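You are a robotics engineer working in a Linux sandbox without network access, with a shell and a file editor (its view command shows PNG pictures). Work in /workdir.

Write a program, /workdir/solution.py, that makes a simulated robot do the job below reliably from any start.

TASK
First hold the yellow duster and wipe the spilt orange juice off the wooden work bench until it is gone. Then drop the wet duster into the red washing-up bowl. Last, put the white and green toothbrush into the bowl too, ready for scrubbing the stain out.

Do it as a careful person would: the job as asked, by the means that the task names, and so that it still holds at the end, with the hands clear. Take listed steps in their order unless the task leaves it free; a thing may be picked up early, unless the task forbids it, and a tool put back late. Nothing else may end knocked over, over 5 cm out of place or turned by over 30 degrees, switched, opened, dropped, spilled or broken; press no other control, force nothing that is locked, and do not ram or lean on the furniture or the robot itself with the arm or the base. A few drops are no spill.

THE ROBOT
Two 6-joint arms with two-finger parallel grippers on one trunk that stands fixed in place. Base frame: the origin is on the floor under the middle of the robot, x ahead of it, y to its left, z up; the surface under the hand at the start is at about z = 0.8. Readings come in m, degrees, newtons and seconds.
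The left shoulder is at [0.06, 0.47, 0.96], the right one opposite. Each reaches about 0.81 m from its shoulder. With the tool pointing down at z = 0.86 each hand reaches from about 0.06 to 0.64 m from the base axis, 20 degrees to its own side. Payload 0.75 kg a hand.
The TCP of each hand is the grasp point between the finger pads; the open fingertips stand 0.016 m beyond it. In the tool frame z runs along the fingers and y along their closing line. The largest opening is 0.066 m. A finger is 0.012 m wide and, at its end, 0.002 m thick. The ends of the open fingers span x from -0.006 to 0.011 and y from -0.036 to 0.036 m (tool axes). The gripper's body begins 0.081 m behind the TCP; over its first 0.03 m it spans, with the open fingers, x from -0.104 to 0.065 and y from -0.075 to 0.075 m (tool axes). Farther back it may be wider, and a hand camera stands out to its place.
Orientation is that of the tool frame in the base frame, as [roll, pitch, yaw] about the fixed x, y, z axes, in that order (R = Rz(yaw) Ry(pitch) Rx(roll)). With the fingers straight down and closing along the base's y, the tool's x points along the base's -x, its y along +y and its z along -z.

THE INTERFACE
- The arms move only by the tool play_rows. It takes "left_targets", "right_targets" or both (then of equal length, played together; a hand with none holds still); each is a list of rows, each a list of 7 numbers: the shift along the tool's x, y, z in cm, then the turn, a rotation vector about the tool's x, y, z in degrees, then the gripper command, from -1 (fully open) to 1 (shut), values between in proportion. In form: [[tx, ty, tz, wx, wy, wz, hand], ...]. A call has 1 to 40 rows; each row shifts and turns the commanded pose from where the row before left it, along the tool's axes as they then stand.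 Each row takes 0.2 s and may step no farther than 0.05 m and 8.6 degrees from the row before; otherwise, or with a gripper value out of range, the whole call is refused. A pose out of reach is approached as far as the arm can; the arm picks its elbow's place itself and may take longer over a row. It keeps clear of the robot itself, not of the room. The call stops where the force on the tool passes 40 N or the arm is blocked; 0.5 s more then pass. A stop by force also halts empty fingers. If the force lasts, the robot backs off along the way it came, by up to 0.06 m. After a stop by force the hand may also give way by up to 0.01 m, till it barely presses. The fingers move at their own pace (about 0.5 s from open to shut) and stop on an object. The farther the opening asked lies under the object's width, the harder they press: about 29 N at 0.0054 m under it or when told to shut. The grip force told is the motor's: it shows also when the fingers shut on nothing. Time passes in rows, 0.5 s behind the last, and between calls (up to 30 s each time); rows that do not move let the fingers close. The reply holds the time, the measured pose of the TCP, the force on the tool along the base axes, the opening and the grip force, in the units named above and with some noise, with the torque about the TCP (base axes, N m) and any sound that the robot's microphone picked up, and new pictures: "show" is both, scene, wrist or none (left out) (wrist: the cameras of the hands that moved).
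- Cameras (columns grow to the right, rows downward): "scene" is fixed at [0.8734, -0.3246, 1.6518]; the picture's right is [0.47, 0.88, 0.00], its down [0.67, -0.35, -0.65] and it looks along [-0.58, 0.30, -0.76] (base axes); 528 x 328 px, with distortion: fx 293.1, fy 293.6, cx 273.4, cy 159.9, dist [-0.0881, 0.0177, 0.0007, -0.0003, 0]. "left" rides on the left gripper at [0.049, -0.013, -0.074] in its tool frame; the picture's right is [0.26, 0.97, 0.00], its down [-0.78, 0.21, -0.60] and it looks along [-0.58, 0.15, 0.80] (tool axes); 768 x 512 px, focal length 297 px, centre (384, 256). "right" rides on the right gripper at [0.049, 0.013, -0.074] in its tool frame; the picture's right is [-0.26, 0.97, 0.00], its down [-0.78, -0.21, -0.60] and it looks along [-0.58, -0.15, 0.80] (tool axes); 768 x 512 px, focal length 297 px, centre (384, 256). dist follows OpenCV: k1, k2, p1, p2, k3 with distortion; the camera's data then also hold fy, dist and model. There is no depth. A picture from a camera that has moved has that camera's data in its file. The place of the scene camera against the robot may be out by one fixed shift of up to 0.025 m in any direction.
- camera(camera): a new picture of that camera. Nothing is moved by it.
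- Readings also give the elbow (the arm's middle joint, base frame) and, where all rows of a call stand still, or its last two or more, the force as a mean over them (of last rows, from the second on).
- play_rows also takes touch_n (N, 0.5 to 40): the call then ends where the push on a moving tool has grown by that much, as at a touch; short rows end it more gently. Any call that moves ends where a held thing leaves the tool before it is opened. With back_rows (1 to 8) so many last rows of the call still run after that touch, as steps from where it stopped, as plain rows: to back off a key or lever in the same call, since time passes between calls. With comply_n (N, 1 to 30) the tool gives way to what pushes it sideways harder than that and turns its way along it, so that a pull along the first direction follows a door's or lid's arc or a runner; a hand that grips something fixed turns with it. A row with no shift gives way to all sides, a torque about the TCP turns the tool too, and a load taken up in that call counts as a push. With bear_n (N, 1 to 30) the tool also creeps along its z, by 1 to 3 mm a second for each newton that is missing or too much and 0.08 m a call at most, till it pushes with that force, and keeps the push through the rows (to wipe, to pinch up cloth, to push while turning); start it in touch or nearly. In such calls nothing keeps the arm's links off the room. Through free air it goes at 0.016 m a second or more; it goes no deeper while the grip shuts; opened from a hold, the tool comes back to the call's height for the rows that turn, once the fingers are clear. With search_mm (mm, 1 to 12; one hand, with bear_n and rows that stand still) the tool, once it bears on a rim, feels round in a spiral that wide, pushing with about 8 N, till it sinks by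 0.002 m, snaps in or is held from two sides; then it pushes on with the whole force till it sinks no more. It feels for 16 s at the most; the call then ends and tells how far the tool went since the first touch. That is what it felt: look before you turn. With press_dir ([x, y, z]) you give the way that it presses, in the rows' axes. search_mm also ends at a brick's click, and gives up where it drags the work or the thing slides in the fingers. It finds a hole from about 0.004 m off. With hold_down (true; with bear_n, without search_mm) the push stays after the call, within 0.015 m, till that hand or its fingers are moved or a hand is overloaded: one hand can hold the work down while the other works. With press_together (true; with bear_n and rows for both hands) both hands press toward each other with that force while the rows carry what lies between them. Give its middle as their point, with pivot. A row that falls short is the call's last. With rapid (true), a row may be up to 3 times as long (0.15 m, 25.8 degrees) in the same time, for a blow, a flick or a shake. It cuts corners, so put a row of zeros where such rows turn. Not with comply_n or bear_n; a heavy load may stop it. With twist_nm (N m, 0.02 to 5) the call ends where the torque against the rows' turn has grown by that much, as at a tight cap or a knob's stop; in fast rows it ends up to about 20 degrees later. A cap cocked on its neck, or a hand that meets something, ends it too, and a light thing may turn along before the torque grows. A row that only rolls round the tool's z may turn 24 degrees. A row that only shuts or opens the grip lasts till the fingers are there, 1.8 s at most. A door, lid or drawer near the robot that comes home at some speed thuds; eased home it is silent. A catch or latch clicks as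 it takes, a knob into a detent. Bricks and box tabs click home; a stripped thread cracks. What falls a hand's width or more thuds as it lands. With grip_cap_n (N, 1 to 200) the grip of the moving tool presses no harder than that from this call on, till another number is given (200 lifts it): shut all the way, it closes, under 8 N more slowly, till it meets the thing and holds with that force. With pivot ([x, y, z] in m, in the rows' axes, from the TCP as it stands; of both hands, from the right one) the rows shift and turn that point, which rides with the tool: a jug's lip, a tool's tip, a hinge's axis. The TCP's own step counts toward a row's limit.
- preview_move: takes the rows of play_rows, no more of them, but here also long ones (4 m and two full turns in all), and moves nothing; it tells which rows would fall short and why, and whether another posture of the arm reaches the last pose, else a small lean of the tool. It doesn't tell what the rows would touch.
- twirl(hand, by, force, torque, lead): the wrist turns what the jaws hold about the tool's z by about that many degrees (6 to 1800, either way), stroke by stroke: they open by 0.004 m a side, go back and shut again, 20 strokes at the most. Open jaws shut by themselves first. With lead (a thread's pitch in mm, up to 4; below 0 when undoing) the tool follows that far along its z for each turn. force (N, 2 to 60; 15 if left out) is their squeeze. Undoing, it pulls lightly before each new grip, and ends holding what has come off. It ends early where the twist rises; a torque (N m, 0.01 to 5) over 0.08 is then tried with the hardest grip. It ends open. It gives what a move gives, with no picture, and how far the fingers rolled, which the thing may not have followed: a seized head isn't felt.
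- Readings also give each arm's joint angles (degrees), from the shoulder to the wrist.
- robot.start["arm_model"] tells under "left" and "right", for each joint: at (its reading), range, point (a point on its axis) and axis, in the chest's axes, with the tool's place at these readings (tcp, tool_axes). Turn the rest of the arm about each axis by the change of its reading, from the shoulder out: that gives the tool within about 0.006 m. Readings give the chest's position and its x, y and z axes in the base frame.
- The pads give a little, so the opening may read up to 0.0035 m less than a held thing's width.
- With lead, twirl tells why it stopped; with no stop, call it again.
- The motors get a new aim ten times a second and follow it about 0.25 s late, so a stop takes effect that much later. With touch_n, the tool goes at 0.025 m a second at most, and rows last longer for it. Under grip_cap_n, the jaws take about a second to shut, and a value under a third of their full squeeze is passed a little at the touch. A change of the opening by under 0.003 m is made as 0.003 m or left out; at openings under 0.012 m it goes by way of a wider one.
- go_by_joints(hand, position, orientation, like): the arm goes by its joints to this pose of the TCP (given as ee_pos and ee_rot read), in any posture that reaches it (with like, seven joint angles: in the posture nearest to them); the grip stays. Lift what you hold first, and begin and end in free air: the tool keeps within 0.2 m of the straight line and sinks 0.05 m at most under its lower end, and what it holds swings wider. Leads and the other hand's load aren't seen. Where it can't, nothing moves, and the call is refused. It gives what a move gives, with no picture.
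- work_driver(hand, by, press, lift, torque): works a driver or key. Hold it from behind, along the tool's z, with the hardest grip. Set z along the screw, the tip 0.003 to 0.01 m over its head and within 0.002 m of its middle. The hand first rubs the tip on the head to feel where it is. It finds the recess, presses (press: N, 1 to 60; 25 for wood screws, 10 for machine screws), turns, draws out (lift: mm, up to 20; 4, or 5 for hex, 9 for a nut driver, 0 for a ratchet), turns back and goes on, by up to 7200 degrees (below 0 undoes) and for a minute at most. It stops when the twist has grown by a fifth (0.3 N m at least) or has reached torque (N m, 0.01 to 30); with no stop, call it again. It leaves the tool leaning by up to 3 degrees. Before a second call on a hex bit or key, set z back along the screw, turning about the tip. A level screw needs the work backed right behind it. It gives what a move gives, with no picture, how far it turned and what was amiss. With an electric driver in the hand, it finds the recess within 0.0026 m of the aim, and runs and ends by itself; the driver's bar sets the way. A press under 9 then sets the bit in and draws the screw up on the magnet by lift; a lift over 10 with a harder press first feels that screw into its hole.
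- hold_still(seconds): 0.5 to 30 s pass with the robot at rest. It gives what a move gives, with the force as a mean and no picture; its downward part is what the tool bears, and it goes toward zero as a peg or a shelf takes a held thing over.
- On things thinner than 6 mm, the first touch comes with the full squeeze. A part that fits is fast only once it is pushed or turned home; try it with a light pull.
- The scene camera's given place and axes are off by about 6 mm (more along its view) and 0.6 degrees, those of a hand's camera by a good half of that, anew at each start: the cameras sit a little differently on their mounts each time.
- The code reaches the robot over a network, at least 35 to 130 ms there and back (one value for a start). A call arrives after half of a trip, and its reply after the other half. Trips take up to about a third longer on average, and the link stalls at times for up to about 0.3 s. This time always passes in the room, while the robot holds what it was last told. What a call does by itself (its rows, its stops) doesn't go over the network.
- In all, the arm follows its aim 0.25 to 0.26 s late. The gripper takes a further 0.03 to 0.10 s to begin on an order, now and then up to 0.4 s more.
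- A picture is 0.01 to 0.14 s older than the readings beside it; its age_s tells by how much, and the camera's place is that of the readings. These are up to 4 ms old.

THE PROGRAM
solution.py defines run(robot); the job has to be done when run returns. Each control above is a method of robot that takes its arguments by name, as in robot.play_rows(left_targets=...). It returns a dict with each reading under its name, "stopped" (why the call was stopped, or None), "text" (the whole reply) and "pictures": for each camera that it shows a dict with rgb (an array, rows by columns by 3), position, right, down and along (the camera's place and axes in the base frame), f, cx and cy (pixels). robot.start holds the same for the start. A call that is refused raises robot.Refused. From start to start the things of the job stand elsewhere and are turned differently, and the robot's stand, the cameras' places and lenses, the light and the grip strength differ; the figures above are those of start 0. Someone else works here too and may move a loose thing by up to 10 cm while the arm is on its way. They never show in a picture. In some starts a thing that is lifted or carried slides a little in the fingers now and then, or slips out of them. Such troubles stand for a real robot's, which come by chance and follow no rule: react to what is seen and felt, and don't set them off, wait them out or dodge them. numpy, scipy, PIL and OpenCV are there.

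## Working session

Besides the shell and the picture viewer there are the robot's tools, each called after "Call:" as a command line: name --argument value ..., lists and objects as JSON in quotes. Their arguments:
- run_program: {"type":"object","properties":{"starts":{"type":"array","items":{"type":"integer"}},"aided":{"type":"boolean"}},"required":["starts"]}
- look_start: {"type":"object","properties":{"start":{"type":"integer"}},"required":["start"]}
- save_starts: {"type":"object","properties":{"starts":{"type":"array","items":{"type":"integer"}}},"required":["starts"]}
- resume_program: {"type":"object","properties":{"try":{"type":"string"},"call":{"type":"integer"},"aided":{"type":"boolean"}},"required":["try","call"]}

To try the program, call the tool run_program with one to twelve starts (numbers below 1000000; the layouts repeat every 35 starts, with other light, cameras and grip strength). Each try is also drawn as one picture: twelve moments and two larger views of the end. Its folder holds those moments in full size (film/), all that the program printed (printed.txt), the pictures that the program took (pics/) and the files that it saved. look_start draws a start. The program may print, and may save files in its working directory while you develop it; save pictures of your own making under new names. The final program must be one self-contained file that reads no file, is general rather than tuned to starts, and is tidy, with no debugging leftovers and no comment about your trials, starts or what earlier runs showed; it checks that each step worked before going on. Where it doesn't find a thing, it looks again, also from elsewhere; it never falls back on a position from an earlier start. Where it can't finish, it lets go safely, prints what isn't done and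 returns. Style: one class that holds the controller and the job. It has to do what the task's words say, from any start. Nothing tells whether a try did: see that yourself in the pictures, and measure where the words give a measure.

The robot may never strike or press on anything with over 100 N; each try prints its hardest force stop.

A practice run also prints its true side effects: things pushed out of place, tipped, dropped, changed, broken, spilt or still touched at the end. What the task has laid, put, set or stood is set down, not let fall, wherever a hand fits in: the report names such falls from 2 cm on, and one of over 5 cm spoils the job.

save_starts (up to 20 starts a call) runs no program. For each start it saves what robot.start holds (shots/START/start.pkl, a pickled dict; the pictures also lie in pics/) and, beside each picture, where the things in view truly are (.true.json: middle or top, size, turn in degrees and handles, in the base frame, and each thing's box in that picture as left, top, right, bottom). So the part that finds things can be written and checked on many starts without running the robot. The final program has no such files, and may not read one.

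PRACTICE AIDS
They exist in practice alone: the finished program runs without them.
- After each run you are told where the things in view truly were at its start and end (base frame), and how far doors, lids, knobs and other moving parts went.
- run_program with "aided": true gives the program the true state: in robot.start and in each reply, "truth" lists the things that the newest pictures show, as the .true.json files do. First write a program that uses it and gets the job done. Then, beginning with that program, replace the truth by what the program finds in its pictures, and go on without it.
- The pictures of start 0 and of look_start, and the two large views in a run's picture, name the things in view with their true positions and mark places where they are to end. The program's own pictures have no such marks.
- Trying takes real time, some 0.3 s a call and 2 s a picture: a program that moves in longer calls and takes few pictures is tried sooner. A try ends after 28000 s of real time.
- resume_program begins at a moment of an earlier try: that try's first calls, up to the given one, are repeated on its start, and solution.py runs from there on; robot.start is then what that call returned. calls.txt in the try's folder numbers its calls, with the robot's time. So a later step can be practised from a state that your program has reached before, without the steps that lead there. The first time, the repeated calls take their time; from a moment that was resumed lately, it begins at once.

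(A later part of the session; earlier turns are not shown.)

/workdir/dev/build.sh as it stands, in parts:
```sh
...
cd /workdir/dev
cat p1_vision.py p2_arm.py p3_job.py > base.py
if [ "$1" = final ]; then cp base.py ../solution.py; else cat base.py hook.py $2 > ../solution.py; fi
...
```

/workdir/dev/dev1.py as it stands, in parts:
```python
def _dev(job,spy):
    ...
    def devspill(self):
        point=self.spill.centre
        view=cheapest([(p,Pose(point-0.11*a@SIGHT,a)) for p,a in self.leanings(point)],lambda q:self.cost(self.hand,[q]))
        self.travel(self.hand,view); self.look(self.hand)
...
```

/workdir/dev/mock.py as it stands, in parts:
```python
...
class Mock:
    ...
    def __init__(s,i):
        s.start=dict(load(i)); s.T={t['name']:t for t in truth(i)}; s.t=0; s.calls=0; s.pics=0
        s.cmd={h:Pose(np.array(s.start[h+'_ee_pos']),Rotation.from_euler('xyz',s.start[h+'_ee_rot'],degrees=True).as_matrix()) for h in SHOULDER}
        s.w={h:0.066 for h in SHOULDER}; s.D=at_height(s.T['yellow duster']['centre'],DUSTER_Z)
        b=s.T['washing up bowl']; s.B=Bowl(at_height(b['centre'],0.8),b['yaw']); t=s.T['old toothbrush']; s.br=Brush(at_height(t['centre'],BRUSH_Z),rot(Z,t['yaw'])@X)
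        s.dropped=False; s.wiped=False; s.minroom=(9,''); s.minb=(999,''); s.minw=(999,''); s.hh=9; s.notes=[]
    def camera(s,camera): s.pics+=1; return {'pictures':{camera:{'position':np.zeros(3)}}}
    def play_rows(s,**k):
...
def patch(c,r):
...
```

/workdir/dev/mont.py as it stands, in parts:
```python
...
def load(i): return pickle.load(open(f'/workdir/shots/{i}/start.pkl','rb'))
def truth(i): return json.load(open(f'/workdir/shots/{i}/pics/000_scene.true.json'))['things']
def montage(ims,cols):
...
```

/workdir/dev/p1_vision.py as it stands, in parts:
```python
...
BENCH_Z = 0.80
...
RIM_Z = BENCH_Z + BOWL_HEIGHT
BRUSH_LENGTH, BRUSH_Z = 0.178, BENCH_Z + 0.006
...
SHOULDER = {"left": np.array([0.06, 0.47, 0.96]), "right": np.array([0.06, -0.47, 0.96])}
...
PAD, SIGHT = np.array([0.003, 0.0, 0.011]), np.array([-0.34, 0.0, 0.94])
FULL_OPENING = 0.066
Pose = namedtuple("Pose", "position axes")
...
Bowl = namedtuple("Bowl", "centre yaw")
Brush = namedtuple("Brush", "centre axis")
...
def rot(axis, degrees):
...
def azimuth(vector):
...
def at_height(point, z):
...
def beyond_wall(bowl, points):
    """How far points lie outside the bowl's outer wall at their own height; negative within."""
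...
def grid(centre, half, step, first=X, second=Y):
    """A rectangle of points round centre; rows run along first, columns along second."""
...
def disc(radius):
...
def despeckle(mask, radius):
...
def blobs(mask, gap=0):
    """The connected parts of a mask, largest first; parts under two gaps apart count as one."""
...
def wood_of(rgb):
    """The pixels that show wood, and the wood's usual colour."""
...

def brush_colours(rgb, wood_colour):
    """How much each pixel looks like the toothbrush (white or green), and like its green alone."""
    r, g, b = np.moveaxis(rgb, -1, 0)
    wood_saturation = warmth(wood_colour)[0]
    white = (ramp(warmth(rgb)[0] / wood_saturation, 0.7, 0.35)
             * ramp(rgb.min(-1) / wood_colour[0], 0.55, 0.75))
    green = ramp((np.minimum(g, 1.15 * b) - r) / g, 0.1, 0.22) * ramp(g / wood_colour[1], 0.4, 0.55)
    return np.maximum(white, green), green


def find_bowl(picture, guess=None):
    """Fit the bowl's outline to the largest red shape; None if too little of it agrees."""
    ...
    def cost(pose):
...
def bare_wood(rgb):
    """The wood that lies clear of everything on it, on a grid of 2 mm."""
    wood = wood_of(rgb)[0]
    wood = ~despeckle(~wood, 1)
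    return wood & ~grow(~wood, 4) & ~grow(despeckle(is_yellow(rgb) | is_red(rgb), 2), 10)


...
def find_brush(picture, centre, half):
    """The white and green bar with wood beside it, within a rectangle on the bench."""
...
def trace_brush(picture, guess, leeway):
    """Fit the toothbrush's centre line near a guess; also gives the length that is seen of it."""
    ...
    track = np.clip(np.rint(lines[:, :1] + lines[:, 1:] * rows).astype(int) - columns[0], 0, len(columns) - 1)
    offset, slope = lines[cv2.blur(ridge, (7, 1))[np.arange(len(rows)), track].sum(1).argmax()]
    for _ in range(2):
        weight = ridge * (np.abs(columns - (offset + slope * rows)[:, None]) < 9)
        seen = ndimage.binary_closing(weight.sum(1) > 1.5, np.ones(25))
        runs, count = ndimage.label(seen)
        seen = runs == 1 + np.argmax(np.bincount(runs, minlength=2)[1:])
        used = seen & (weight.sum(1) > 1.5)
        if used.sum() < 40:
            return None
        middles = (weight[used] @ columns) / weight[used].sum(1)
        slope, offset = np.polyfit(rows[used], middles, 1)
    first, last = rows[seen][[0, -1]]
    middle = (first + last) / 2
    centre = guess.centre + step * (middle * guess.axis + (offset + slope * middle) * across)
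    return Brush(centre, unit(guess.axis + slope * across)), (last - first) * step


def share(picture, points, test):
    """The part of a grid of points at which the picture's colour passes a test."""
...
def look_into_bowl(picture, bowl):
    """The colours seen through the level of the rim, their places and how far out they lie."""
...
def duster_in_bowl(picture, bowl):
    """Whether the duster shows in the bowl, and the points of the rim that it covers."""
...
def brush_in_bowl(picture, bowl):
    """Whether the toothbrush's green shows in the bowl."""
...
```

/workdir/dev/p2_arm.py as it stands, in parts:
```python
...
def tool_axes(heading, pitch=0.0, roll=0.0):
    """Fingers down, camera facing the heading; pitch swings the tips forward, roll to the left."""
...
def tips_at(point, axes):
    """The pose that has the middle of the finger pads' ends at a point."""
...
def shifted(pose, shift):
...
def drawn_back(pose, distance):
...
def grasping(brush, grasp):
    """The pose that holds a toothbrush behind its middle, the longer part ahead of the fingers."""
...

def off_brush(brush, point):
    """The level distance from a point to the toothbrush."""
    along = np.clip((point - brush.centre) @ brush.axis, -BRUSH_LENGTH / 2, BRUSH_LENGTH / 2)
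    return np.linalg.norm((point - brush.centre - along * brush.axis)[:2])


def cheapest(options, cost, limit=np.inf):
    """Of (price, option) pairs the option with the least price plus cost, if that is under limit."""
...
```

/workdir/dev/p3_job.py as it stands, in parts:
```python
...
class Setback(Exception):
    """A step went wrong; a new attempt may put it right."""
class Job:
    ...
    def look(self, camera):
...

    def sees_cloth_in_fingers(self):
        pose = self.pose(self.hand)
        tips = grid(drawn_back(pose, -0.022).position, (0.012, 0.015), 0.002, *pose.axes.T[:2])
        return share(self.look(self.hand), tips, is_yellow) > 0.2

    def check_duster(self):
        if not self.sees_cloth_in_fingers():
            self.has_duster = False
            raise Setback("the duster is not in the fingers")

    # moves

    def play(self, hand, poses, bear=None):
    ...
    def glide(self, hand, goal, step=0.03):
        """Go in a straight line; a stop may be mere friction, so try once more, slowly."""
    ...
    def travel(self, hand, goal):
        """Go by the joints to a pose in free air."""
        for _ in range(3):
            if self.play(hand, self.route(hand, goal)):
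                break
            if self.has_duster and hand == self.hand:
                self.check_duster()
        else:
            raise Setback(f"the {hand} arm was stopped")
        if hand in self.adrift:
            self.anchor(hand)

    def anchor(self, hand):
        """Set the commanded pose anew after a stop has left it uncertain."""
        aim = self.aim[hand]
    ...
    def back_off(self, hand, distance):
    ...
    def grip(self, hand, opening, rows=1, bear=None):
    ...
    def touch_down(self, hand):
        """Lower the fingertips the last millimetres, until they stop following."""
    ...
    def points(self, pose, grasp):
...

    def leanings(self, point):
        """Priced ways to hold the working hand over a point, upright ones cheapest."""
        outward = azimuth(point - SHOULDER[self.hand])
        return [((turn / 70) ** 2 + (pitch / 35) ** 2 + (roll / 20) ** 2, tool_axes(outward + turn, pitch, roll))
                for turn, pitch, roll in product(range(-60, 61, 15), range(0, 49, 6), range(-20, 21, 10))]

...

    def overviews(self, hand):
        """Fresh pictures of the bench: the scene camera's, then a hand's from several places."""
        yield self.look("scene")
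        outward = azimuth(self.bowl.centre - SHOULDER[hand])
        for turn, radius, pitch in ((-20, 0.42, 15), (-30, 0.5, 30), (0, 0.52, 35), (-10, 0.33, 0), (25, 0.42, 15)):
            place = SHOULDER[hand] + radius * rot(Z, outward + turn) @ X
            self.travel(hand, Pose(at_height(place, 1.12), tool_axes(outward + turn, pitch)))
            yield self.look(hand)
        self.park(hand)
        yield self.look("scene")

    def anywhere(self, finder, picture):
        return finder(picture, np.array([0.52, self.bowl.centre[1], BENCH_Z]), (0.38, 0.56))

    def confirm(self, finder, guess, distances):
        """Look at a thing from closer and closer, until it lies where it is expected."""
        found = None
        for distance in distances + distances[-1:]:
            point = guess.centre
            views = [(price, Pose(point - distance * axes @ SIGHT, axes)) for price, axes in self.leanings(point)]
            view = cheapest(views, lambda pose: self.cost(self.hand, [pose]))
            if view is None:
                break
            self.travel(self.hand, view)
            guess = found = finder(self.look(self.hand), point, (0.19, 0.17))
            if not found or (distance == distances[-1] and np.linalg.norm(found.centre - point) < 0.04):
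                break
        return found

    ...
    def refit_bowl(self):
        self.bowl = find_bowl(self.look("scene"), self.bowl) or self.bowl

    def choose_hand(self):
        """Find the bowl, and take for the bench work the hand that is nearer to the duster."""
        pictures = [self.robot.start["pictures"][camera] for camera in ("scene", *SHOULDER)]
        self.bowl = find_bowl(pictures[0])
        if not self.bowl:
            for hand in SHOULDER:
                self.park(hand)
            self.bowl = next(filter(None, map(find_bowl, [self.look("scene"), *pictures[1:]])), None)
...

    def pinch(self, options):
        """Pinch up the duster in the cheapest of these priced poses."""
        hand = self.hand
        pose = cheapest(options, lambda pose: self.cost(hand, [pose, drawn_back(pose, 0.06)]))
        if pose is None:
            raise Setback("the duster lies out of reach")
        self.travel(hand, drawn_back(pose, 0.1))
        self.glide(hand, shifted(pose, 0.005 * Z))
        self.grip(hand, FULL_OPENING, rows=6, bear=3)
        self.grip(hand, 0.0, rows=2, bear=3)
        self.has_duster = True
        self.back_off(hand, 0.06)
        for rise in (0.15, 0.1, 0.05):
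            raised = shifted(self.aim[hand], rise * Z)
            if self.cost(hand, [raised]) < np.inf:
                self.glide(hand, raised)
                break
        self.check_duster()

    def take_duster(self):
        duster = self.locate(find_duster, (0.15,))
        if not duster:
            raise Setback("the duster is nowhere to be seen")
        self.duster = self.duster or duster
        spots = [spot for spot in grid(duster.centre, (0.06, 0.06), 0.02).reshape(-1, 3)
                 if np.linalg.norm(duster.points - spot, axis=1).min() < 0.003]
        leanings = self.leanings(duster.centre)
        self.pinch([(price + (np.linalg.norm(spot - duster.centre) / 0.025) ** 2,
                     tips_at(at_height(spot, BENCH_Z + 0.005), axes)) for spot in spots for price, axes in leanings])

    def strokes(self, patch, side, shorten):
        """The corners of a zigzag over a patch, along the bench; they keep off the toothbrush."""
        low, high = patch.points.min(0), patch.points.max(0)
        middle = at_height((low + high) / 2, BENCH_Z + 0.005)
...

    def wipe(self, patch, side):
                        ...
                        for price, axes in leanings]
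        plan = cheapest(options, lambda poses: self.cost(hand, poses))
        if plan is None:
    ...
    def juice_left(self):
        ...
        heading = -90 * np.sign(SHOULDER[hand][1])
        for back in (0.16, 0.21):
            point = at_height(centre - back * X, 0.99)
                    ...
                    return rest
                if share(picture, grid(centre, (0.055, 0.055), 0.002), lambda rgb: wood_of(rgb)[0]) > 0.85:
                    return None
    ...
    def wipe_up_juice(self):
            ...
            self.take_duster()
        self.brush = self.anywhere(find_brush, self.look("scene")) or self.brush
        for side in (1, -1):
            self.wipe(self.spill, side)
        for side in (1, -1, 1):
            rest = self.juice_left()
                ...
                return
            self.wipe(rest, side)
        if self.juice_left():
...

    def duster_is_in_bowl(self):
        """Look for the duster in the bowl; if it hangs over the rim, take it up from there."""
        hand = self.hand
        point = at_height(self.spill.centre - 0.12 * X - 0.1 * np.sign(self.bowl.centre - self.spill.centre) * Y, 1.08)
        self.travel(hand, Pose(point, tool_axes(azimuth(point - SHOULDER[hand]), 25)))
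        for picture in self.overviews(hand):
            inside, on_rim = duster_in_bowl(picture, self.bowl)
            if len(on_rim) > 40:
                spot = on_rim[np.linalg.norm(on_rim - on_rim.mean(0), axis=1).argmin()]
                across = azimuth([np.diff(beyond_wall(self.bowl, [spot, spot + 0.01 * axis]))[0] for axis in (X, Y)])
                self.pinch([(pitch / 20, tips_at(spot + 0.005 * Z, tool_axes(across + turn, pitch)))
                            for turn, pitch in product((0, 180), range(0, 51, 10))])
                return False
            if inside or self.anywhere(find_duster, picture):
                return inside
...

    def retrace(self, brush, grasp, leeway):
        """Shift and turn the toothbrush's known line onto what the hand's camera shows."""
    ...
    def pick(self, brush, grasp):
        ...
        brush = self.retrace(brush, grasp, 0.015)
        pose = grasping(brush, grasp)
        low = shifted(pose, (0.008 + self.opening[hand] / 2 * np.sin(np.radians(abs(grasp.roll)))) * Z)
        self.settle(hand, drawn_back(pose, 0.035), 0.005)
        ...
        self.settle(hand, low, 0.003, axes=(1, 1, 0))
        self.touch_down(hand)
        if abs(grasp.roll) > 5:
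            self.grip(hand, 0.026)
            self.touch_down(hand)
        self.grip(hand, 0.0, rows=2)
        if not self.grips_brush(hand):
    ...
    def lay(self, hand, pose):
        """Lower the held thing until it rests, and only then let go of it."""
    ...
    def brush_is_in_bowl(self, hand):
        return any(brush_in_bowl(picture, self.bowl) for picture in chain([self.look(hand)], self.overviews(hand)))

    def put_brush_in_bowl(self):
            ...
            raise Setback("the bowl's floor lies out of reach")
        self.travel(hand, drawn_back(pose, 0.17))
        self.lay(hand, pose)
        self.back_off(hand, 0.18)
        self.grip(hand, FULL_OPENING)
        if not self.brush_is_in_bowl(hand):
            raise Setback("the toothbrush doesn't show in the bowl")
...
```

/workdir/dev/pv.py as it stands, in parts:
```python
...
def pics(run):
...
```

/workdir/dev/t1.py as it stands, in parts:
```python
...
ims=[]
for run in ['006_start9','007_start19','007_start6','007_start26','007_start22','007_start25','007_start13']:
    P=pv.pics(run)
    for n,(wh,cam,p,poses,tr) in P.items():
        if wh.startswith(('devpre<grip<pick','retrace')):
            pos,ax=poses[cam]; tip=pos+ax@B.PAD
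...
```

View /workdir/dev/s.png

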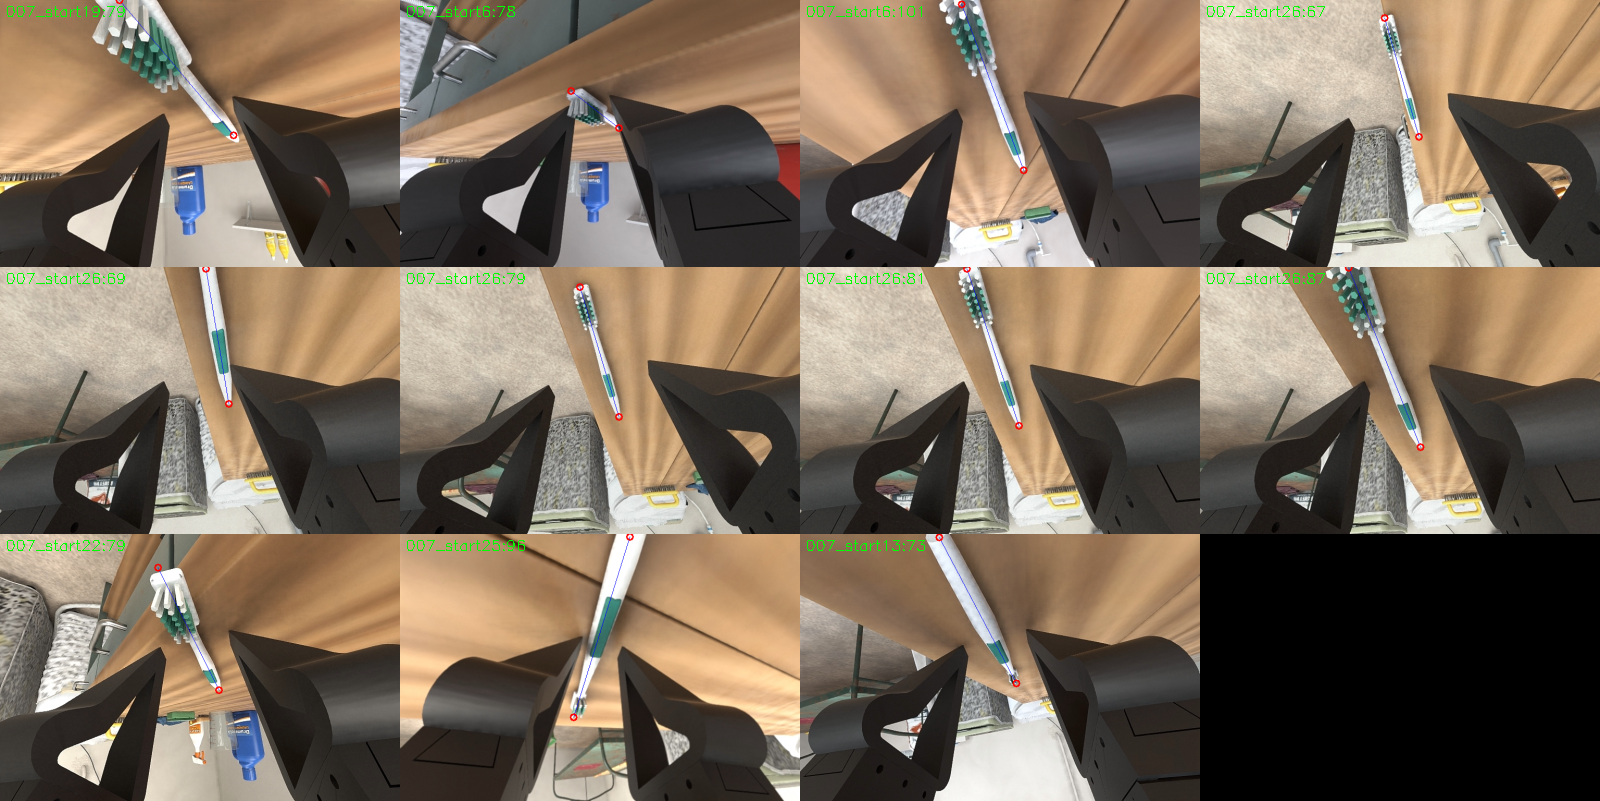

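```bash
cd /workdir/dev; cat > t2.py <<'E'
import pv,base as B,numpy as np,cv2,inspect
src=inspect.getsource(B.trace_brush).replace("    first, last =","    global LAST; LAST=np.percentile(weight.sum(1)[seen],[25,50,75])\n    first, last =")
exec(src,B.__dict__)
for run in ['006_start9','007_start19','007_start6','007_start26','007_start22','007_start25','007_start13']:
    P=pv.pics(run)
    for n,(wh,cam,p,poses,tr) in P.items():
        if wh.startswith(('devpre<grip<pick','retrace')):
            pos,ax=poses[cam]
            c,yaw=tr['old toothbrush']
            d=-ax[:,0]*[1,1,0]; a=B.rot(B.Z,yaw)@B.X; a*=np.sign(a@d)
            out=[]
            for side in (0,-0.06,-0.045,0.045,0.06):
                r=B.trace_brush(p,B.Brush(B.at_height(c,B.BRUSH_Z)+side*np.cross(B.Z,a),a),0.015 if side else 0.03)
                out.append(f'{r[1]:.2f}:{B.LAST.round(1)}' if r else '-')
            print(run,n,*out)
import mont
for s in range(0,40,3):
    d=mont.load(s); t=[t for t in mont.truth(s) if t['name']=='old toothbrush'][0]; out=[]
    for cam,p in d['pictures'].items():
        r=B.find_brush(p,np.array([0.52,0,0.8]),(0.38,0.56)); out.append(f'{cam} {B.LAST.round(1)}' if r else '-')
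    print(s,*out)
E
python t2.py; cat mock.py
```

```text
006_start9 64 0.21:[ 9.1 10.9 11.3] 0.06:[1.5 6.5 7.4] 0.06:[1.5 6.5 7.6] 0.09:[1.4 2.  3.6] -
006_start9 66 0.21:[ 8.9 10.3 11.3] 0.06:[4.  5.4 7.1] 0.06:[3.6 5.2 6.5] 0.16:[2.5 3.1 5.1] -
007_start19 72 0.21:[10.5 11.1 11.3] - 0.21:[ 5.  8. 10.] - -
007_start19 74 0.21:[ 9.7 10.7 11. ] - 0.17:[6.  7.  8.5] - -
007_start19 79 0.20:[ 9.7 10.2 11. ] - 0.17:[4.  5.6 6.1] - -
007_start6 67 0.15:[ 9.9 11.1 11.4] - - 0.15:[3.  5.  6.9] -
007_start6 69 0.13:[ 9.  10.9 11.3] - - 0.13:[4.  6.  7.7] -
007_start6 78 0.06:[2.9 5.  8. ] - - - -
007_start6 93 0.18:[ 9.  10.8 11.4] - - - -
007_start6 95 0.18:[ 8.4 10.5 11.5] - - - -
007_start6 101 0.17:[ 7.9 10.  11.3] - - - -
007_start26 67 0.18:[5.5 7.2 9.5] 0.09:[4.6 5.7 8.8] 0.09:[4.6 6.2 8.9] - -
007_start26 69 0.13:[ 9.  11.  11.5] 0.06:[6.5 7.6 8.4] 0.06:[7.  7.8 8.5] - -
007_start26 79 0.18:[ 8.2 10.1 11.3] 0.06:[1.9 3.8 5.9] 0.05:[2.1 4.  5.9] - -
007_start26 81 0.18:[ 8.  10.  11.3] 0.14:[1.7 5.1 6.9] 0.14:[1.6 5.2 6.9] - -
007_start26 87 0.17:[ 7.6  9.4 11.2] 0.10:[1.6 2.9 5. ] 0.10:[1.5 3.  5.1] - -
007_start22 72 0.17:[ 8.2 10.  11.2] - - - -
007_start22 74 0.16:[ 8.   9.4 11.1] - - - -
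007_start22 79 0.16:[ 7.6  9.  11. ] - - - -
007_start25 85 0.16:[ 8.9 11.  11.2] - - - -
007_start25 87 0.16:[ 8.9 10.8 11.3] - - - -
007_start25 96 0.16:[ 8.2 10.  11.2] - - - -
007_start13 66 0.18:[ 8.4 10.1 11.3] 0.12:[2.1 3.4 4.9] 0.12:[2.2 3.3 4.5] - -
007_start13 68 0.19:[ 8.   9.2 11. ] 0.11:[2.3 3.9 6.3] 0.11:[2.3 3.9 6.3] - -
007_start13 73 0.19:[ 7.6  9.1 10.4] 0.10:[1.4 3.2 5.1] 0.10:[1.5 3.2 5.1] - -
0 scene [ 9.6 10.4 10.9] right [ 8.5 10.5 11.2] -
3 scene [ 7.8  9.2 10.5] right [ 9.9 10.4 10.8] -
6 scene [ 9.7 10.5 10.8] right [7.9 8.7 9.9] -
9 scene [ 8.6  9.9 10.7] right [10.3 10.8 11. ] -
12 scene [ 9.4 10.2 10.8] right [10.  10.5 11. ] -
15 scene [10.  10.5 10.9] right [10.3 10.8 11. ] -
18 scene [ 9.9 10.5 11. ] right [ 9.3 10.5 11. ] -
21 scene [ 6.3  8.8 10.1] right [ 9.  10.8 11.2] -
24 scene [ 9.1 10.4 10.9] right [ 7.9 10.  11. ] left [ 8.1  9.7 10.9]
27 scene [ 9.3 10.  10.8] right [ 7.9 10.3 11.2] -
30 scene [ 9.2 10.5 10.9] right [ 9.7 10.5 11. ] -
33 scene [ 9.8 10.5 10.9] right [ 9.2  9.9 10.9] -
36 scene [ 9.2 10.3 11. ] right [10.1 10.9 11.2] -
39 scene [10.1 10.4 11. ] right [10.  10.4 10.9] -
import sys,time,base
from base import *
from mont import truth,load
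VERB=len(sys.argv)>1
class Mock:
    class Refused(Exception): pass
    def __init__(s,i):
        s.start=dict(load(i)); s.T={t['name']:t for t in truth(i)}; s.t=0; s.calls=0; s.pics=0
        s.cmd={h:Pose(np.array(s.start[h+'_ee_pos']),Rotation.from_euler('xyz',s.start[h+'_ee_rot'],degrees=True).as_matrix()) for h in SHOULDER}
        s.w={h:0.066 for h in SHOULDER}; s.D=at_height(s.T['yellow duster']['centre'],DUSTER_Z)
        b=s.T['washing up bowl']; s.B=Bowl(at_height(b['centre'],0.8),b['yaw']); t=s.T['old toothbrush']; s.br=Brush(at_height(t['centre'],BRUSH_Z),rot(Z,t['yaw'])@X)
        s.dropped=False; s.wiped=False; s.minroom=(9,''); s.minb=(999,''); s.minw=(999,''); s.hh=9; s.notes=[]
    def camera(s,camera): s.pics+=1; return {'pictures':{camera:{'position':np.zeros(3)}}}
    def play_rows(s,**k):
        h='left' if 'left_targets' in k else 'right'; rows=k[h+'_targets']; assert 1<=len(rows)<=40
        f=sys._getframe(1); n=[]
        while f: n.append(f.f_code.co_name); f=f.f_back
        wh=[x for x in n if x not in('play','glide','travel','<genexpr>','nudge','grip','settle','back_off','touch_down')][0]
        for r in rows:
            assert np.linalg.norm(r[:3])<=5 and np.linalg.norm(r[3:6])<=8.6 and abs(r[6])<=1
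            p=s.cmd[h]; p=s.cmd[h]=Pose(p.position+p.axes@r[:3]/100,p.axes@rot(r[3:6],1)); s.t+=0.2
            pts=p.position+Job.HAND@p.axes.T; s.minroom=min(s.minroom,(round(off_bowl(s.B,pts),3),wh)); q=joints_at(h,p)
            
            if VERB and q[2]<32: print(wh,n[:5],p.position.round(3),q.round(),j.aim[h].position.round(3))
            s.minb=min(s.minb,(round(q[2]),wh)); s.minw=min(s.minw,(round(q[4]),wh))
            o=s.cmd[OTHER[h]]
            if np.linalg.norm(o.position-p.position)<0.3:
                from scipy.spatial import cKDTree
                s.hh=min(s.hh,cKDTree(pts).query(o.position+Job.HAND@o.axes.T)[0].min())
        if 'bear_n' in k: s.cmd[h]=Pose(at_height(p.position,s.floor(p)-0.008),p.axes)
        g=rows[-1][6]; w=0.033*(1-g); s.w[h]=max(w,0.011); s.t+=0.5; s.calls+=1
        if wh=='wipe': s.wiped=True
        if wh=='release_over_bowl' and g<0: s.notes.append(f'drop{np.linalg.norm((p.position+p.axes@PAD-s.B.centre)[:2]):.3f}@{p.position[2]:.2f}')
        if wh=='lay' and g<0 and 'draw_nearer' in n: s.br=Brush(at_height(p.position+p.axes@brush_points(s.g).mean(0),BRUSH_Z),rot(Z,azimuth(p.axes[:,1])-90)@X); s.notes.append('DRAG')
        if wh=='pick' and g==1: s.g=sys._getframe(3).f_locals.get('grasp'); s.notes.append(str(tuple(s.g)))
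        if wh=='hand_over' and g==1 and len(rows)==2 and h=='left': s.notes.append(f'H{(p.position-s.D).round(2)}')
        o={'stopped':None,'text':''}
        for h in SHOULDER:
            p=s.cmd[h]; o[h+'_ee_pos']=at_height(p.position,max(p.position[2],s.floor(p))); o[h+'_ee_rot']=Rotation.from_matrix(p.axes).as_euler('xyz',degrees=True); o[h+'_width']=s.w[h]
        return o
    def floor(s,p): return 0.8+(0.007 if beyond_wall(s.B,p.position)[0]<0 else 0)-0.016*p.axes[2,2]+0.011*abs(p.axes[2,0])
def patch(c,r):
    P=grid(c,(r,r),0.003).reshape(-1,3); P=P[np.linalg.norm(P-c,axis=1)<r]; return Patch(c,P,3.14*r*r)
for i in (map(int,sys.argv[1:]) if sys.argv[1:] else range(35)):
    m=Mock(i)
    base.find_bowl=lambda p,g=None:m.B
    base.find_duster=lambda *a:patch(m.D,0.08)
    base.find_spill=lambda *a:None if m.wiped else patch(at_height(m.D+[0.238,-0.012,0],0.8),0.04)
    base.find_brush=lambda *a:m.br
    base.trace_brush=lambda p,g,l:(g,0.178)
    base.share=lambda p,pts,t:(1.0 if t is not is_yellow or j.has_duster else 0.0)
    base.duster_in_bowl=lambda *a:(True,[]); base.brush_in_bowl=lambda *a:True
    out=[]; base.print=out.append
    t0=time.time(); j=Job(m); j.run()
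    print(i,f't{m.t:.0f} c{m.calls} p{m.pics} cpu{time.time()-t0:.0f}',m.minroom,m.minb,m.minw,f'hh{m.hh:.3f}',*m.notes,[o for o in out if not o.startswith('Done')][:2])
```

```bash
cd /workdir/dev; cp p3_job.py p3_job.v1; cp p1_vision.py p1_vision.v1; cp p2_arm.py p2_arm.v1; python - <<'E'
def sub(f,a,b):
    s=open(f).read(); assert s.count(a)==1,(f,a,s.count(a)); open(f,'w').write(s.replace(a,b))
V,A,J='p1_vision.py','p2_arm.py','p3_job.py'
sub(V,"        if used.sum() < 40:\n","        if used.sum() < 40 or np.median(weight[used].sum(1)) < 4.5:\n")
sub(V,'''def brush_colours(''','''def is_wood(rgb):
    return wood_of(rgb)[0]


def brush_colours(''')
sub(V,'''    wood = wood_of(rgb)[0]
    wood = ~despeckle(~wood, 1)
''','''    wood = ~despeckle(~is_wood(rgb), 1)
''')
sub(A,'''def off_brush(brush, point):
    """The level distance from a point to the toothbrush."""
    along = np.clip((point - brush.centre) @ brush.axis, -BRUSH_LENGTH / 2, BRUSH_LENGTH / 2)
    return np.linalg.norm((point - brush.centre - along * brush.axis)[:2])
''','''def off_brush(brush, points):
    """The least level distance from the points to the toothbrush."""
    if brush is None:
        return np.inf
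    offsets = np.atleast_2d(points) - brush.centre
    along = np.clip(offsets @ brush.axis, -BRUSH_LENGTH / 2, BRUSH_LENGTH / 2)
    return np.linalg.norm((offsets - np.outer(along, brush.axis))[:, :2], axis=1).min()
''')
sub(J,'''    def sees_cloth_in_fingers(self):
        pose = self.pose(self.hand)
        tips = grid(drawn_back(pose, -0.022).position, (0.012, 0.015), 0.002, *pose.axes.T[:2])
        return share(self.look(self.hand), tips, is_yellow) > 0.2

    def check_duster(self):
        if not self.sees_cloth_in_fingers():
            self.has_duster = False
''','''    def check_duster(self):
        """The duster must be felt between the fingers or, if the fold is thin, be seen at their tips."""
        hand, pose = self.hand, self.pose(self.hand)
        tips = grid(drawn_back(pose, -0.022).position, (0.012, 0.015), 0.002, *pose.axes.T[:2])
        if self.reading[hand + "_width"] < 0.002 and share(self.look(hand), tips, is_yellow) < 0.2:
            self.has_duster = False
''')
sub(J,'''    def leanings(self, point):
        """Priced ways to hold the working hand over a point, upright ones cheapest."""
        outward = azimuth(point - SHOULDER[self.hand])
''','''    def leanings(self, hand, point):
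        """Priced ways to hold a hand over a point, upright ones cheapest."""
        outward = azimuth(point - SHOULDER[hand])
''')
sub(J,'''    def overviews(self, hand):''','''    def view(self, hand, point, distance):
        """A hand's picture of a point from this distance; None if the arm can't get there."""
        views = [(price, Pose(point - distance * axes @ SIGHT, axes)) for price, axes in self.leanings(hand, point)]
        view = cheapest(views, lambda pose: self.cost(hand, [pose]))
        if view is None:
            return None
        self.travel(hand, view)
        return self.look(hand)

    def overviews(self, hand):''')
sub(J,'''    def anywhere(self, finder, picture):''','''    def bowl_views(self, hand):
        picture = self.view(hand, at_height(self.bowl.centre, RIM_Z - 0.05), 0.26)
        return chain([picture] if picture else [], self.overviews(hand))

    def anywhere(self, finder, picture):''')
sub(J,'''            views = [(price, Pose(point - distance * axes @ SIGHT, axes)) for price, axes in self.leanings(point)]
            view = cheapest(views, lambda pose: self.cost(self.hand, [pose]))
            if view is None:
                break
            self.travel(self.hand, view)
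            guess = found = finder(self.look(self.hand), point, (0.19, 0.17))
''','''            picture = self.view(self.hand, point, distance)
            if not picture:
                break
            guess = found = finder(picture, point, (0.19, 0.17))
''')
sub(J,'''        self.bowl = find_bowl(self.look("scene"), self.bowl) or self.bowl

''','''        self.bowl = find_bowl(self.look("scene"), self.bowl) or self.bowl

    def check_bowl(self):
        before = self.bowl
        self.refit_bowl()
        if np.linalg.norm(self.bowl.centre - before.centre) > 0.025:
            raise Setback("the bowl has been moved")

''')
sub(J,'''    def pinch(self, options):
        """Pinch up the duster in the cheapest of these priced poses."""
''','''    def pinch(self, cloth, options):
        """Pinch up the cloth seen at these points, in the cheapest of these priced poses."""
''')
sub(J,'''        self.glide(hand, shifted(pose, 0.005 * Z))
        self.grip(hand, FULL_OPENING, rows=6, bear=3)
''','''        self.glide(hand, drawn_back(pose, 0.055))
        if share(self.look(hand), cloth[None], is_wood) > 0.35:
            raise Setback("the duster is no longer where it was seen")
        self.glide(hand, shifted(pose, 0.005 * Z))
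        self.grip(hand, FULL_OPENING, rows=6, bear=3)
''')
sub(J,'''        leanings = self.leanings(duster.centre)
        self.pinch([(price + (np.linalg.norm(spot - duster.centre) / 0.025) ** 2,
                     tips_at(at_height(spot, BENCH_Z + 0.005), axes)) for spot in spots for price, axes in leanings])
''','''        self.pinch(duster.points, [(price + (np.linalg.norm(spot - duster.centre) / 0.025) ** 2,
                                    tips_at(at_height(spot, BENCH_Z + 0.005), axes))
                                   for spot, (price, axes) in product(spots, self.leanings(self.hand, duster.centre))])
''')
s=open(J).read()
a=s.index("    def strokes("); b=s.index("        plan = cheapest(options, lambda poses: self.cost(hand, poses))")
s=s[:a]+'''    def strokes(self, patch, side, shorten, keep_off):
        """The corners of a zigzag over a patch, along the bench; they keep off the toothbrush."""
        low, high = patch.points.min(0), patch.points.max(0)
        middle = at_height((low + high) / 2, BENCH_Z + 0.005)
        length, width = np.maximum((high - low)[:2] / 2, [0.025, 0.012])
        keep_off = np.clip(off_brush(self.brush, patch.points) - 0.015, keep_off, 0.07)
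        corners = []
        for number, lane in enumerate((0, 0, 0.5, 0.9, 0.9, 0, -0.5, -0.9, -0.9)):
            reach = (length + 0.014 - shorten if number % 2 else -length - 0.022) * X + width * side * lane * Y
            ends = [middle + part * reach for part in np.linspace(1, 0.4, 13)]
            corners.append(next((end for end in ends if off_brush(self.brush, end) > keep_off), ends[-1]))
        return corners

    def wipe(self, patch, side, keep_off):
        """Lay the duster down short of the patch and rub it to and fro, pressing lightly."""
        hand = self.hand
        self.brush = self.anywhere(find_brush, self.look("scene")) or self.brush
        leanings = self.leanings(hand, patch.centre)
        options = []
        for shorten in (0.0, 0.012, 0.024):
            corners = self.strokes(patch, side, shorten, keep_off)
            corners.insert(0, corners[0] + [-0.05, 0.0, 0.16])
            options += [(price + shorten / 0.008, [tips_at(corner, axes) for corner in corners])
                        for price, axes in leanings]
'''+s[b:]
open(J,'w').write(s)
sub(J,"for back in (0.16, 0.21):","for back in (0.19, 0.16, 0.22):")
sub(J,"lambda rgb: wood_of(rgb)[0]) > 0.85","is_wood) > 0.85")
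sub(J,'''        self.brush = self.anywhere(find_brush, self.look("scene")) or self.brush
        for side in (1, -1):
            self.wipe(self.spill, side)
''','''        for side in (1, -1):
            self.wipe(self.spill, side, keep_off=0.035)
''')
sub(J,"self.wipe(rest, side)","self.wipe(rest, side, keep_off=0.02)")
sub(J,'''        self.check_duster()
        self.has_duster = False
        self.grip(hand, FULL_OPENING, rows=4)
        if self.sees_cloth_in_fingers():
            self.grip(hand, 0.0)
            self.has_duster = True
            raise Setback("the duster clings to the fingers")
''','''        self.check_duster()
        self.check_bowl()
        self.has_duster = False
        self.grip(hand, FULL_OPENING, rows=4)
''')
s=open(J).read()
a=s.index("    def duster_is_in_bowl("); b=s.index("            if inside or self.anywhere(find_duster")
s=s[:a]+'''    def duster_is_in_bowl(self):
        """Look for the duster in the bowl; if it hangs over the rim, take it up from there."""
        for picture in self.bowl_views(self.hand):
            inside, on_rim = duster_in_bowl(picture, self.bowl)
            if len(on_rim) > 40:
                spot = on_rim[np.linalg.norm(on_rim - on_rim.mean(0), axis=1).argmin()]
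                across = azimuth([np.diff(beyond_wall(self.bowl, [spot, spot + 0.01 * axis]))[0] for axis in (X, Y)])
                self.pinch(on_rim, [(pitch / 20, tips_at(spot + 0.005 * Z, tool_axes(across + turn, pitch)))
                                    for turn, pitch in product((0, 180), range(0, 51, 10))])
                return False
'''+s[b:]
a=s.index("    def retrace("); b=s.index("        pose = grasping(brush, grasp)\n        low =")
s=s[:a]+'''    def retrace(self, brush, grasp, leeway, end=None):
        """Shift and turn the toothbrush's known line onto what the hand's camera shows.

        Also gives how far its far end lies from its middle, to be passed in at the next look.
        """
        picture = self.look(self.hand)
        seen, length = trace_brush(picture, brush, leeway) or (brush, 0.0)
        along = (brush.centre - seen.centre) @ seen.axis
        plausible = (length > 0.08 and abs(along - grasp.offset) < length / 2
                     and abs(along) + length / 2 < BRUSH_LENGTH / 2 + 0.055)
        past_end = grid(seen.centre + (length / 2 + 0.015) * seen.axis, (0.008, 0.002), 0.001,
                        seen.axis, np.cross(Z, seen.axis))
        if share(picture, past_end, is_wood) > 0.6:
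            expected, tolerance = (end, 0.025) if end else (BRUSH_LENGTH / 2, 0.055)
            end = length / 2 - along
            plausible &= abs(end - expected) < tolerance
        if not plausible:
            raise Setback("the toothbrush is no longer where it was seen")
        return Brush(seen.centre + along * seen.axis, seen.axis), end

    def pick(self, brush, grasp):
        """Bring the fingers down round the toothbrush by sight, and shut them."""
        hand, square = self.hand, abs(grasp.skew) <= 10
        self.travel(hand, drawn_back(grasping(brush, grasp), 0.09))
        brush, end = self.retrace(brush, grasp, 0.03)
        self.opening[hand] = 0.044 if square else 0.056
        self.glide(hand, drawn_back(grasping(brush, grasp), 0.04))
        brush, end = self.retrace(brush, grasp, 0.015, end)
'''+s[b:]
open(J,'w').write(s)
sub(J,'''        self.touch_down(hand)
        if abs(grasp.roll) > 5:
''','''        self.touch_down(hand)
        if square:
            self.retrace(brush, grasp, 0.012, end)
        if abs(grasp.roll) > 5:
''')
sub(J,'''        return any(brush_in_bowl(picture, self.bowl) for picture in chain([self.look(hand)], self.overviews(hand)))
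''','''        return (brush_in_bowl(self.look(hand), self.bowl)
                or any(brush_in_bowl(picture, self.bowl) for picture in self.bowl_views(hand)))
''')
sub(J,'''        self.travel(hand, drawn_back(pose, 0.17))
        self.lay(hand, pose)
        self.back_off(hand, 0.18)
''','''        self.travel(hand, drawn_back(pose, 0.17))
        self.check_bowl()
        self.lay(hand, pose)
        self.back_off(hand, 0.18)
''')
E
sed -i 's/self.leanings(point)\],lambda/self.leanings(self.hand,point)],lambda/' dev1.py
sed -i "s/base.share=lambda p,pts,t:(1.0 if t is not is_yellow or j.has_duster else 0.0)/base.share=lambda p,pts,t:0.0 if pts.shape[0]==1 else 1.0/" mock.py
./build.sh dev dev1.py; ls ../runs; cat > t3.py <<'E'
import pv,base as B,numpy as np,cv2,mont
from mont import montage
from scipy import ndimage
ims=[]
def bar(p,bowl):
    rgb,_,beyond=B.look_into_bowl(p,bowl)
    pale=np.minimum(rgb[...,1],1.15*rgb[...,2])/rgb[...,0]
    blue=np.log(rgb[...,2]+10)
    ridge=cv2.morphologyEx(blue,cv2.MORPH_TOPHAT,B.disc(5))
    m=(pale>0.85)&(ridge>0.25)&(beyond<-B.BOWL_LIP)&(rgb[...,2]>80)
    bl=B.blobs(m,2)
    ext=0
    for b in bl:
        ij=np.argwhere(b); ext=max(ext,np.linalg.norm(np.ptp(ij,axis=0))*0.002)
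    return m,rgb,ext,(bl[0].sum() if bl else 0)
for run in ['006_start9','007_start19','007_start6','007_start26','007_start22','007_start25','007_start13']:
    P=pv.pics(run); tb=None
    for n,(wh,cam,p,poses,tr) in P.items():
        if 'washing up bowl' in tr: tb=tr['washing up bowl']
        if 'is_in_bowl' in wh or wh.startswith('sees_cloth_in_fingers<release'):
            m,rgb,ext,cnt=bar(p,B.Bowl(B.at_height(tb[0],0.8),tb[1]))
            print(run,n,wh[:40],cam,round(ext,3),cnt)
            if 'brush_is' in wh:
                im=np.clip(rgb,0,255).astype(np.uint8)[:,:,::-1].copy(); im[m]=(255,0,0); ims.append(im)
for s in range(40):
    d=mont.load(s); t=[t for t in mont.truth(s) if t['name']=='washing up bowl'][0]
    o=[bar(p,B.Bowl(B.at_height(t['centre'],0.8),t['yaw'])) for p in d['pictures'].values()]
    for m,rgb,ext,cnt in o:
        if ext>0.02: print(s,round(ext,3),cnt); im=np.clip(rgb,0,255).astype(np.uint8)[:,:,::-1].copy(); im[m]=(255,0,0); ims.append(im)
cv2.imwrite('s.png',montage(ims[:28],7))
E
python t3.py
```

```text
1119 base.py
003_start0
004_start0
004_start7
005_start7
006_start9
007_start13
007_start19
007_start22
007_start25
007_start26
007_start6
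006_start9 56 sees_cloth_in_fingers<release_over_bowl< right 0.004 4
006_start9 58 overviews<duster_is_in_bowl<drop_duster scene 0 0
006_start9 88 brush_is_in_bowl<put_brush_in_bowl left 0.112 237
007_start19 58 sees_cloth_in_fingers<release_over_bowl< right 0 0
007_start19 60 overviews<duster_is_in_bowl<drop_duster scene 0.039 94
007_start19 62 overviews<duster_is_in_bowl<drop_duster right 0.018 12
007_start19 64 overviews<duster_is_in_bowl<drop_duster right 0 0
007_start19 102 brush_is_in_bowl<put_brush_in_bowl<_dev left 0.1 139
007_start6 57 sees_cloth_in_fingers<release_over_bowl< right 0 1
007_start6 59 overviews<duster_is_in_bowl<drop_duster scene 0 0
007_start6 123 brush_is_in_bowl<put_brush_in_bowl<_dev left 0.101 125
007_start6 124 overviews<brush_is_in_bowl<put_brush_in_ scene 0.155 461
007_start6 126 overviews<brush_is_in_bowl<put_brush_in_ left 0.138 273
007_start26 57 sees_cloth_in_fingers<release_over_bowl< right 0.023 43
007_start26 59 overviews<duster_is_in_bowl<drop_duster scene 0 0
007_start26 109 brush_is_in_bowl<put_brush_in_bowl<_dev left 0.099 123
007_start26 110 overviews<brush_is_in_bowl<put_brush_in_ scene 0.154 364
007_start26 112 overviews<brush_is_in_bowl<put_brush_in_ left 0.131 270
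007_start26 114 overviews<brush_is_in_bowl<put_brush_in_ left 0.02 27
007_start26 116 overviews<brush_is_in_bowl<put_brush_in_ left 0 0
007_start26 118 overviews<brush_is_in_bowl<put_brush_in_ left 0.128 255
007_start26 120 overviews<brush_is_in_bowl<put_brush_in_ left 0.041 54
007_start22 56 sees_cloth_in_fingers<release_over_bowl< right 0.007 6
007_start22 58 overviews<duster_is_in_bowl<drop_duster scene 0 1
007_start22 60 overviews<duster_is_in_bowl<drop_duster right 0.007 5
007_start22 62 overviews<duster_is_in_bowl<drop_duster right 0.006 5
007_start22 64 overviews<duster_is_in_bowl<drop_duster right 0 1
007_start22 100 brush_is_in_bowl<put_brush_in_bowl<_dev left 0.078 88
007_start22 101 overviews<brush_is_in_bowl<put_brush_in_ scene 0.033 56
007_start22 103 overviews<brush_is_in_bowl<put_brush_in_ left 0.105 182
007_start22 105 overviews<brush_is_in_bowl<put_brush_in_ left 0.072 111
007_start22 107 overviews<brush_is_in_bowl<put_brush_in_ left 0.046 63
007_start25 56 sees_cloth_in_fingers<release_over_bowl< left 0.017 6
007_start25 65 sees_cloth_in_fingers<release_over_bowl< left 0.018 17
007_start25 77 overviews<duster_is_in_bowl<drop_duster scene 0 0
007_start25 108 brush_is_in_bowl<put_brush_in_bowl<_dev left 0.075 87
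007_start13 56 sees_cloth_in_fingers<release_over_bowl< right 0 0
007_start13 58 overviews<duster_is_in_bowl<drop_duster scene 0 0
007_start13 94 brush_is_in_bowl<put_brush_in_bowl<_dev left 0.092 123
007_start13 95 overviews<brush_is_in_bowl<put_brush_in_ scene 0.161 417
007_start13 97 overviews<brush_is_in_bowl<put_brush_in_ left 0.113 233
007_start13 99 overviews<brush_is_in_bowl<put_brush_in_ left 0.025 23
007_start13 101 overviews<brush_is_in_bowl<put_brush_in_ left 0 0
007_start13 103 overviews<brush_is_in_bowl<put_brush_in_ left 0.129 265
0 0.028 11
1 0.047 84
1 0.031 24
9 0.043 82
10 0.028 21
10 0.07 221
15 0.07 229
15 0.034 46
18 0.041 52
20 0.031 67
26 0.026 48
26 0.028 18
27 0.024 25
28 0.068 87
28 0.023 26
29 0.022 11
31 0.021 30
32 0.164 419
32 0.081 156
35 0.057 108
35 0.031 13
36 0.029 31
```

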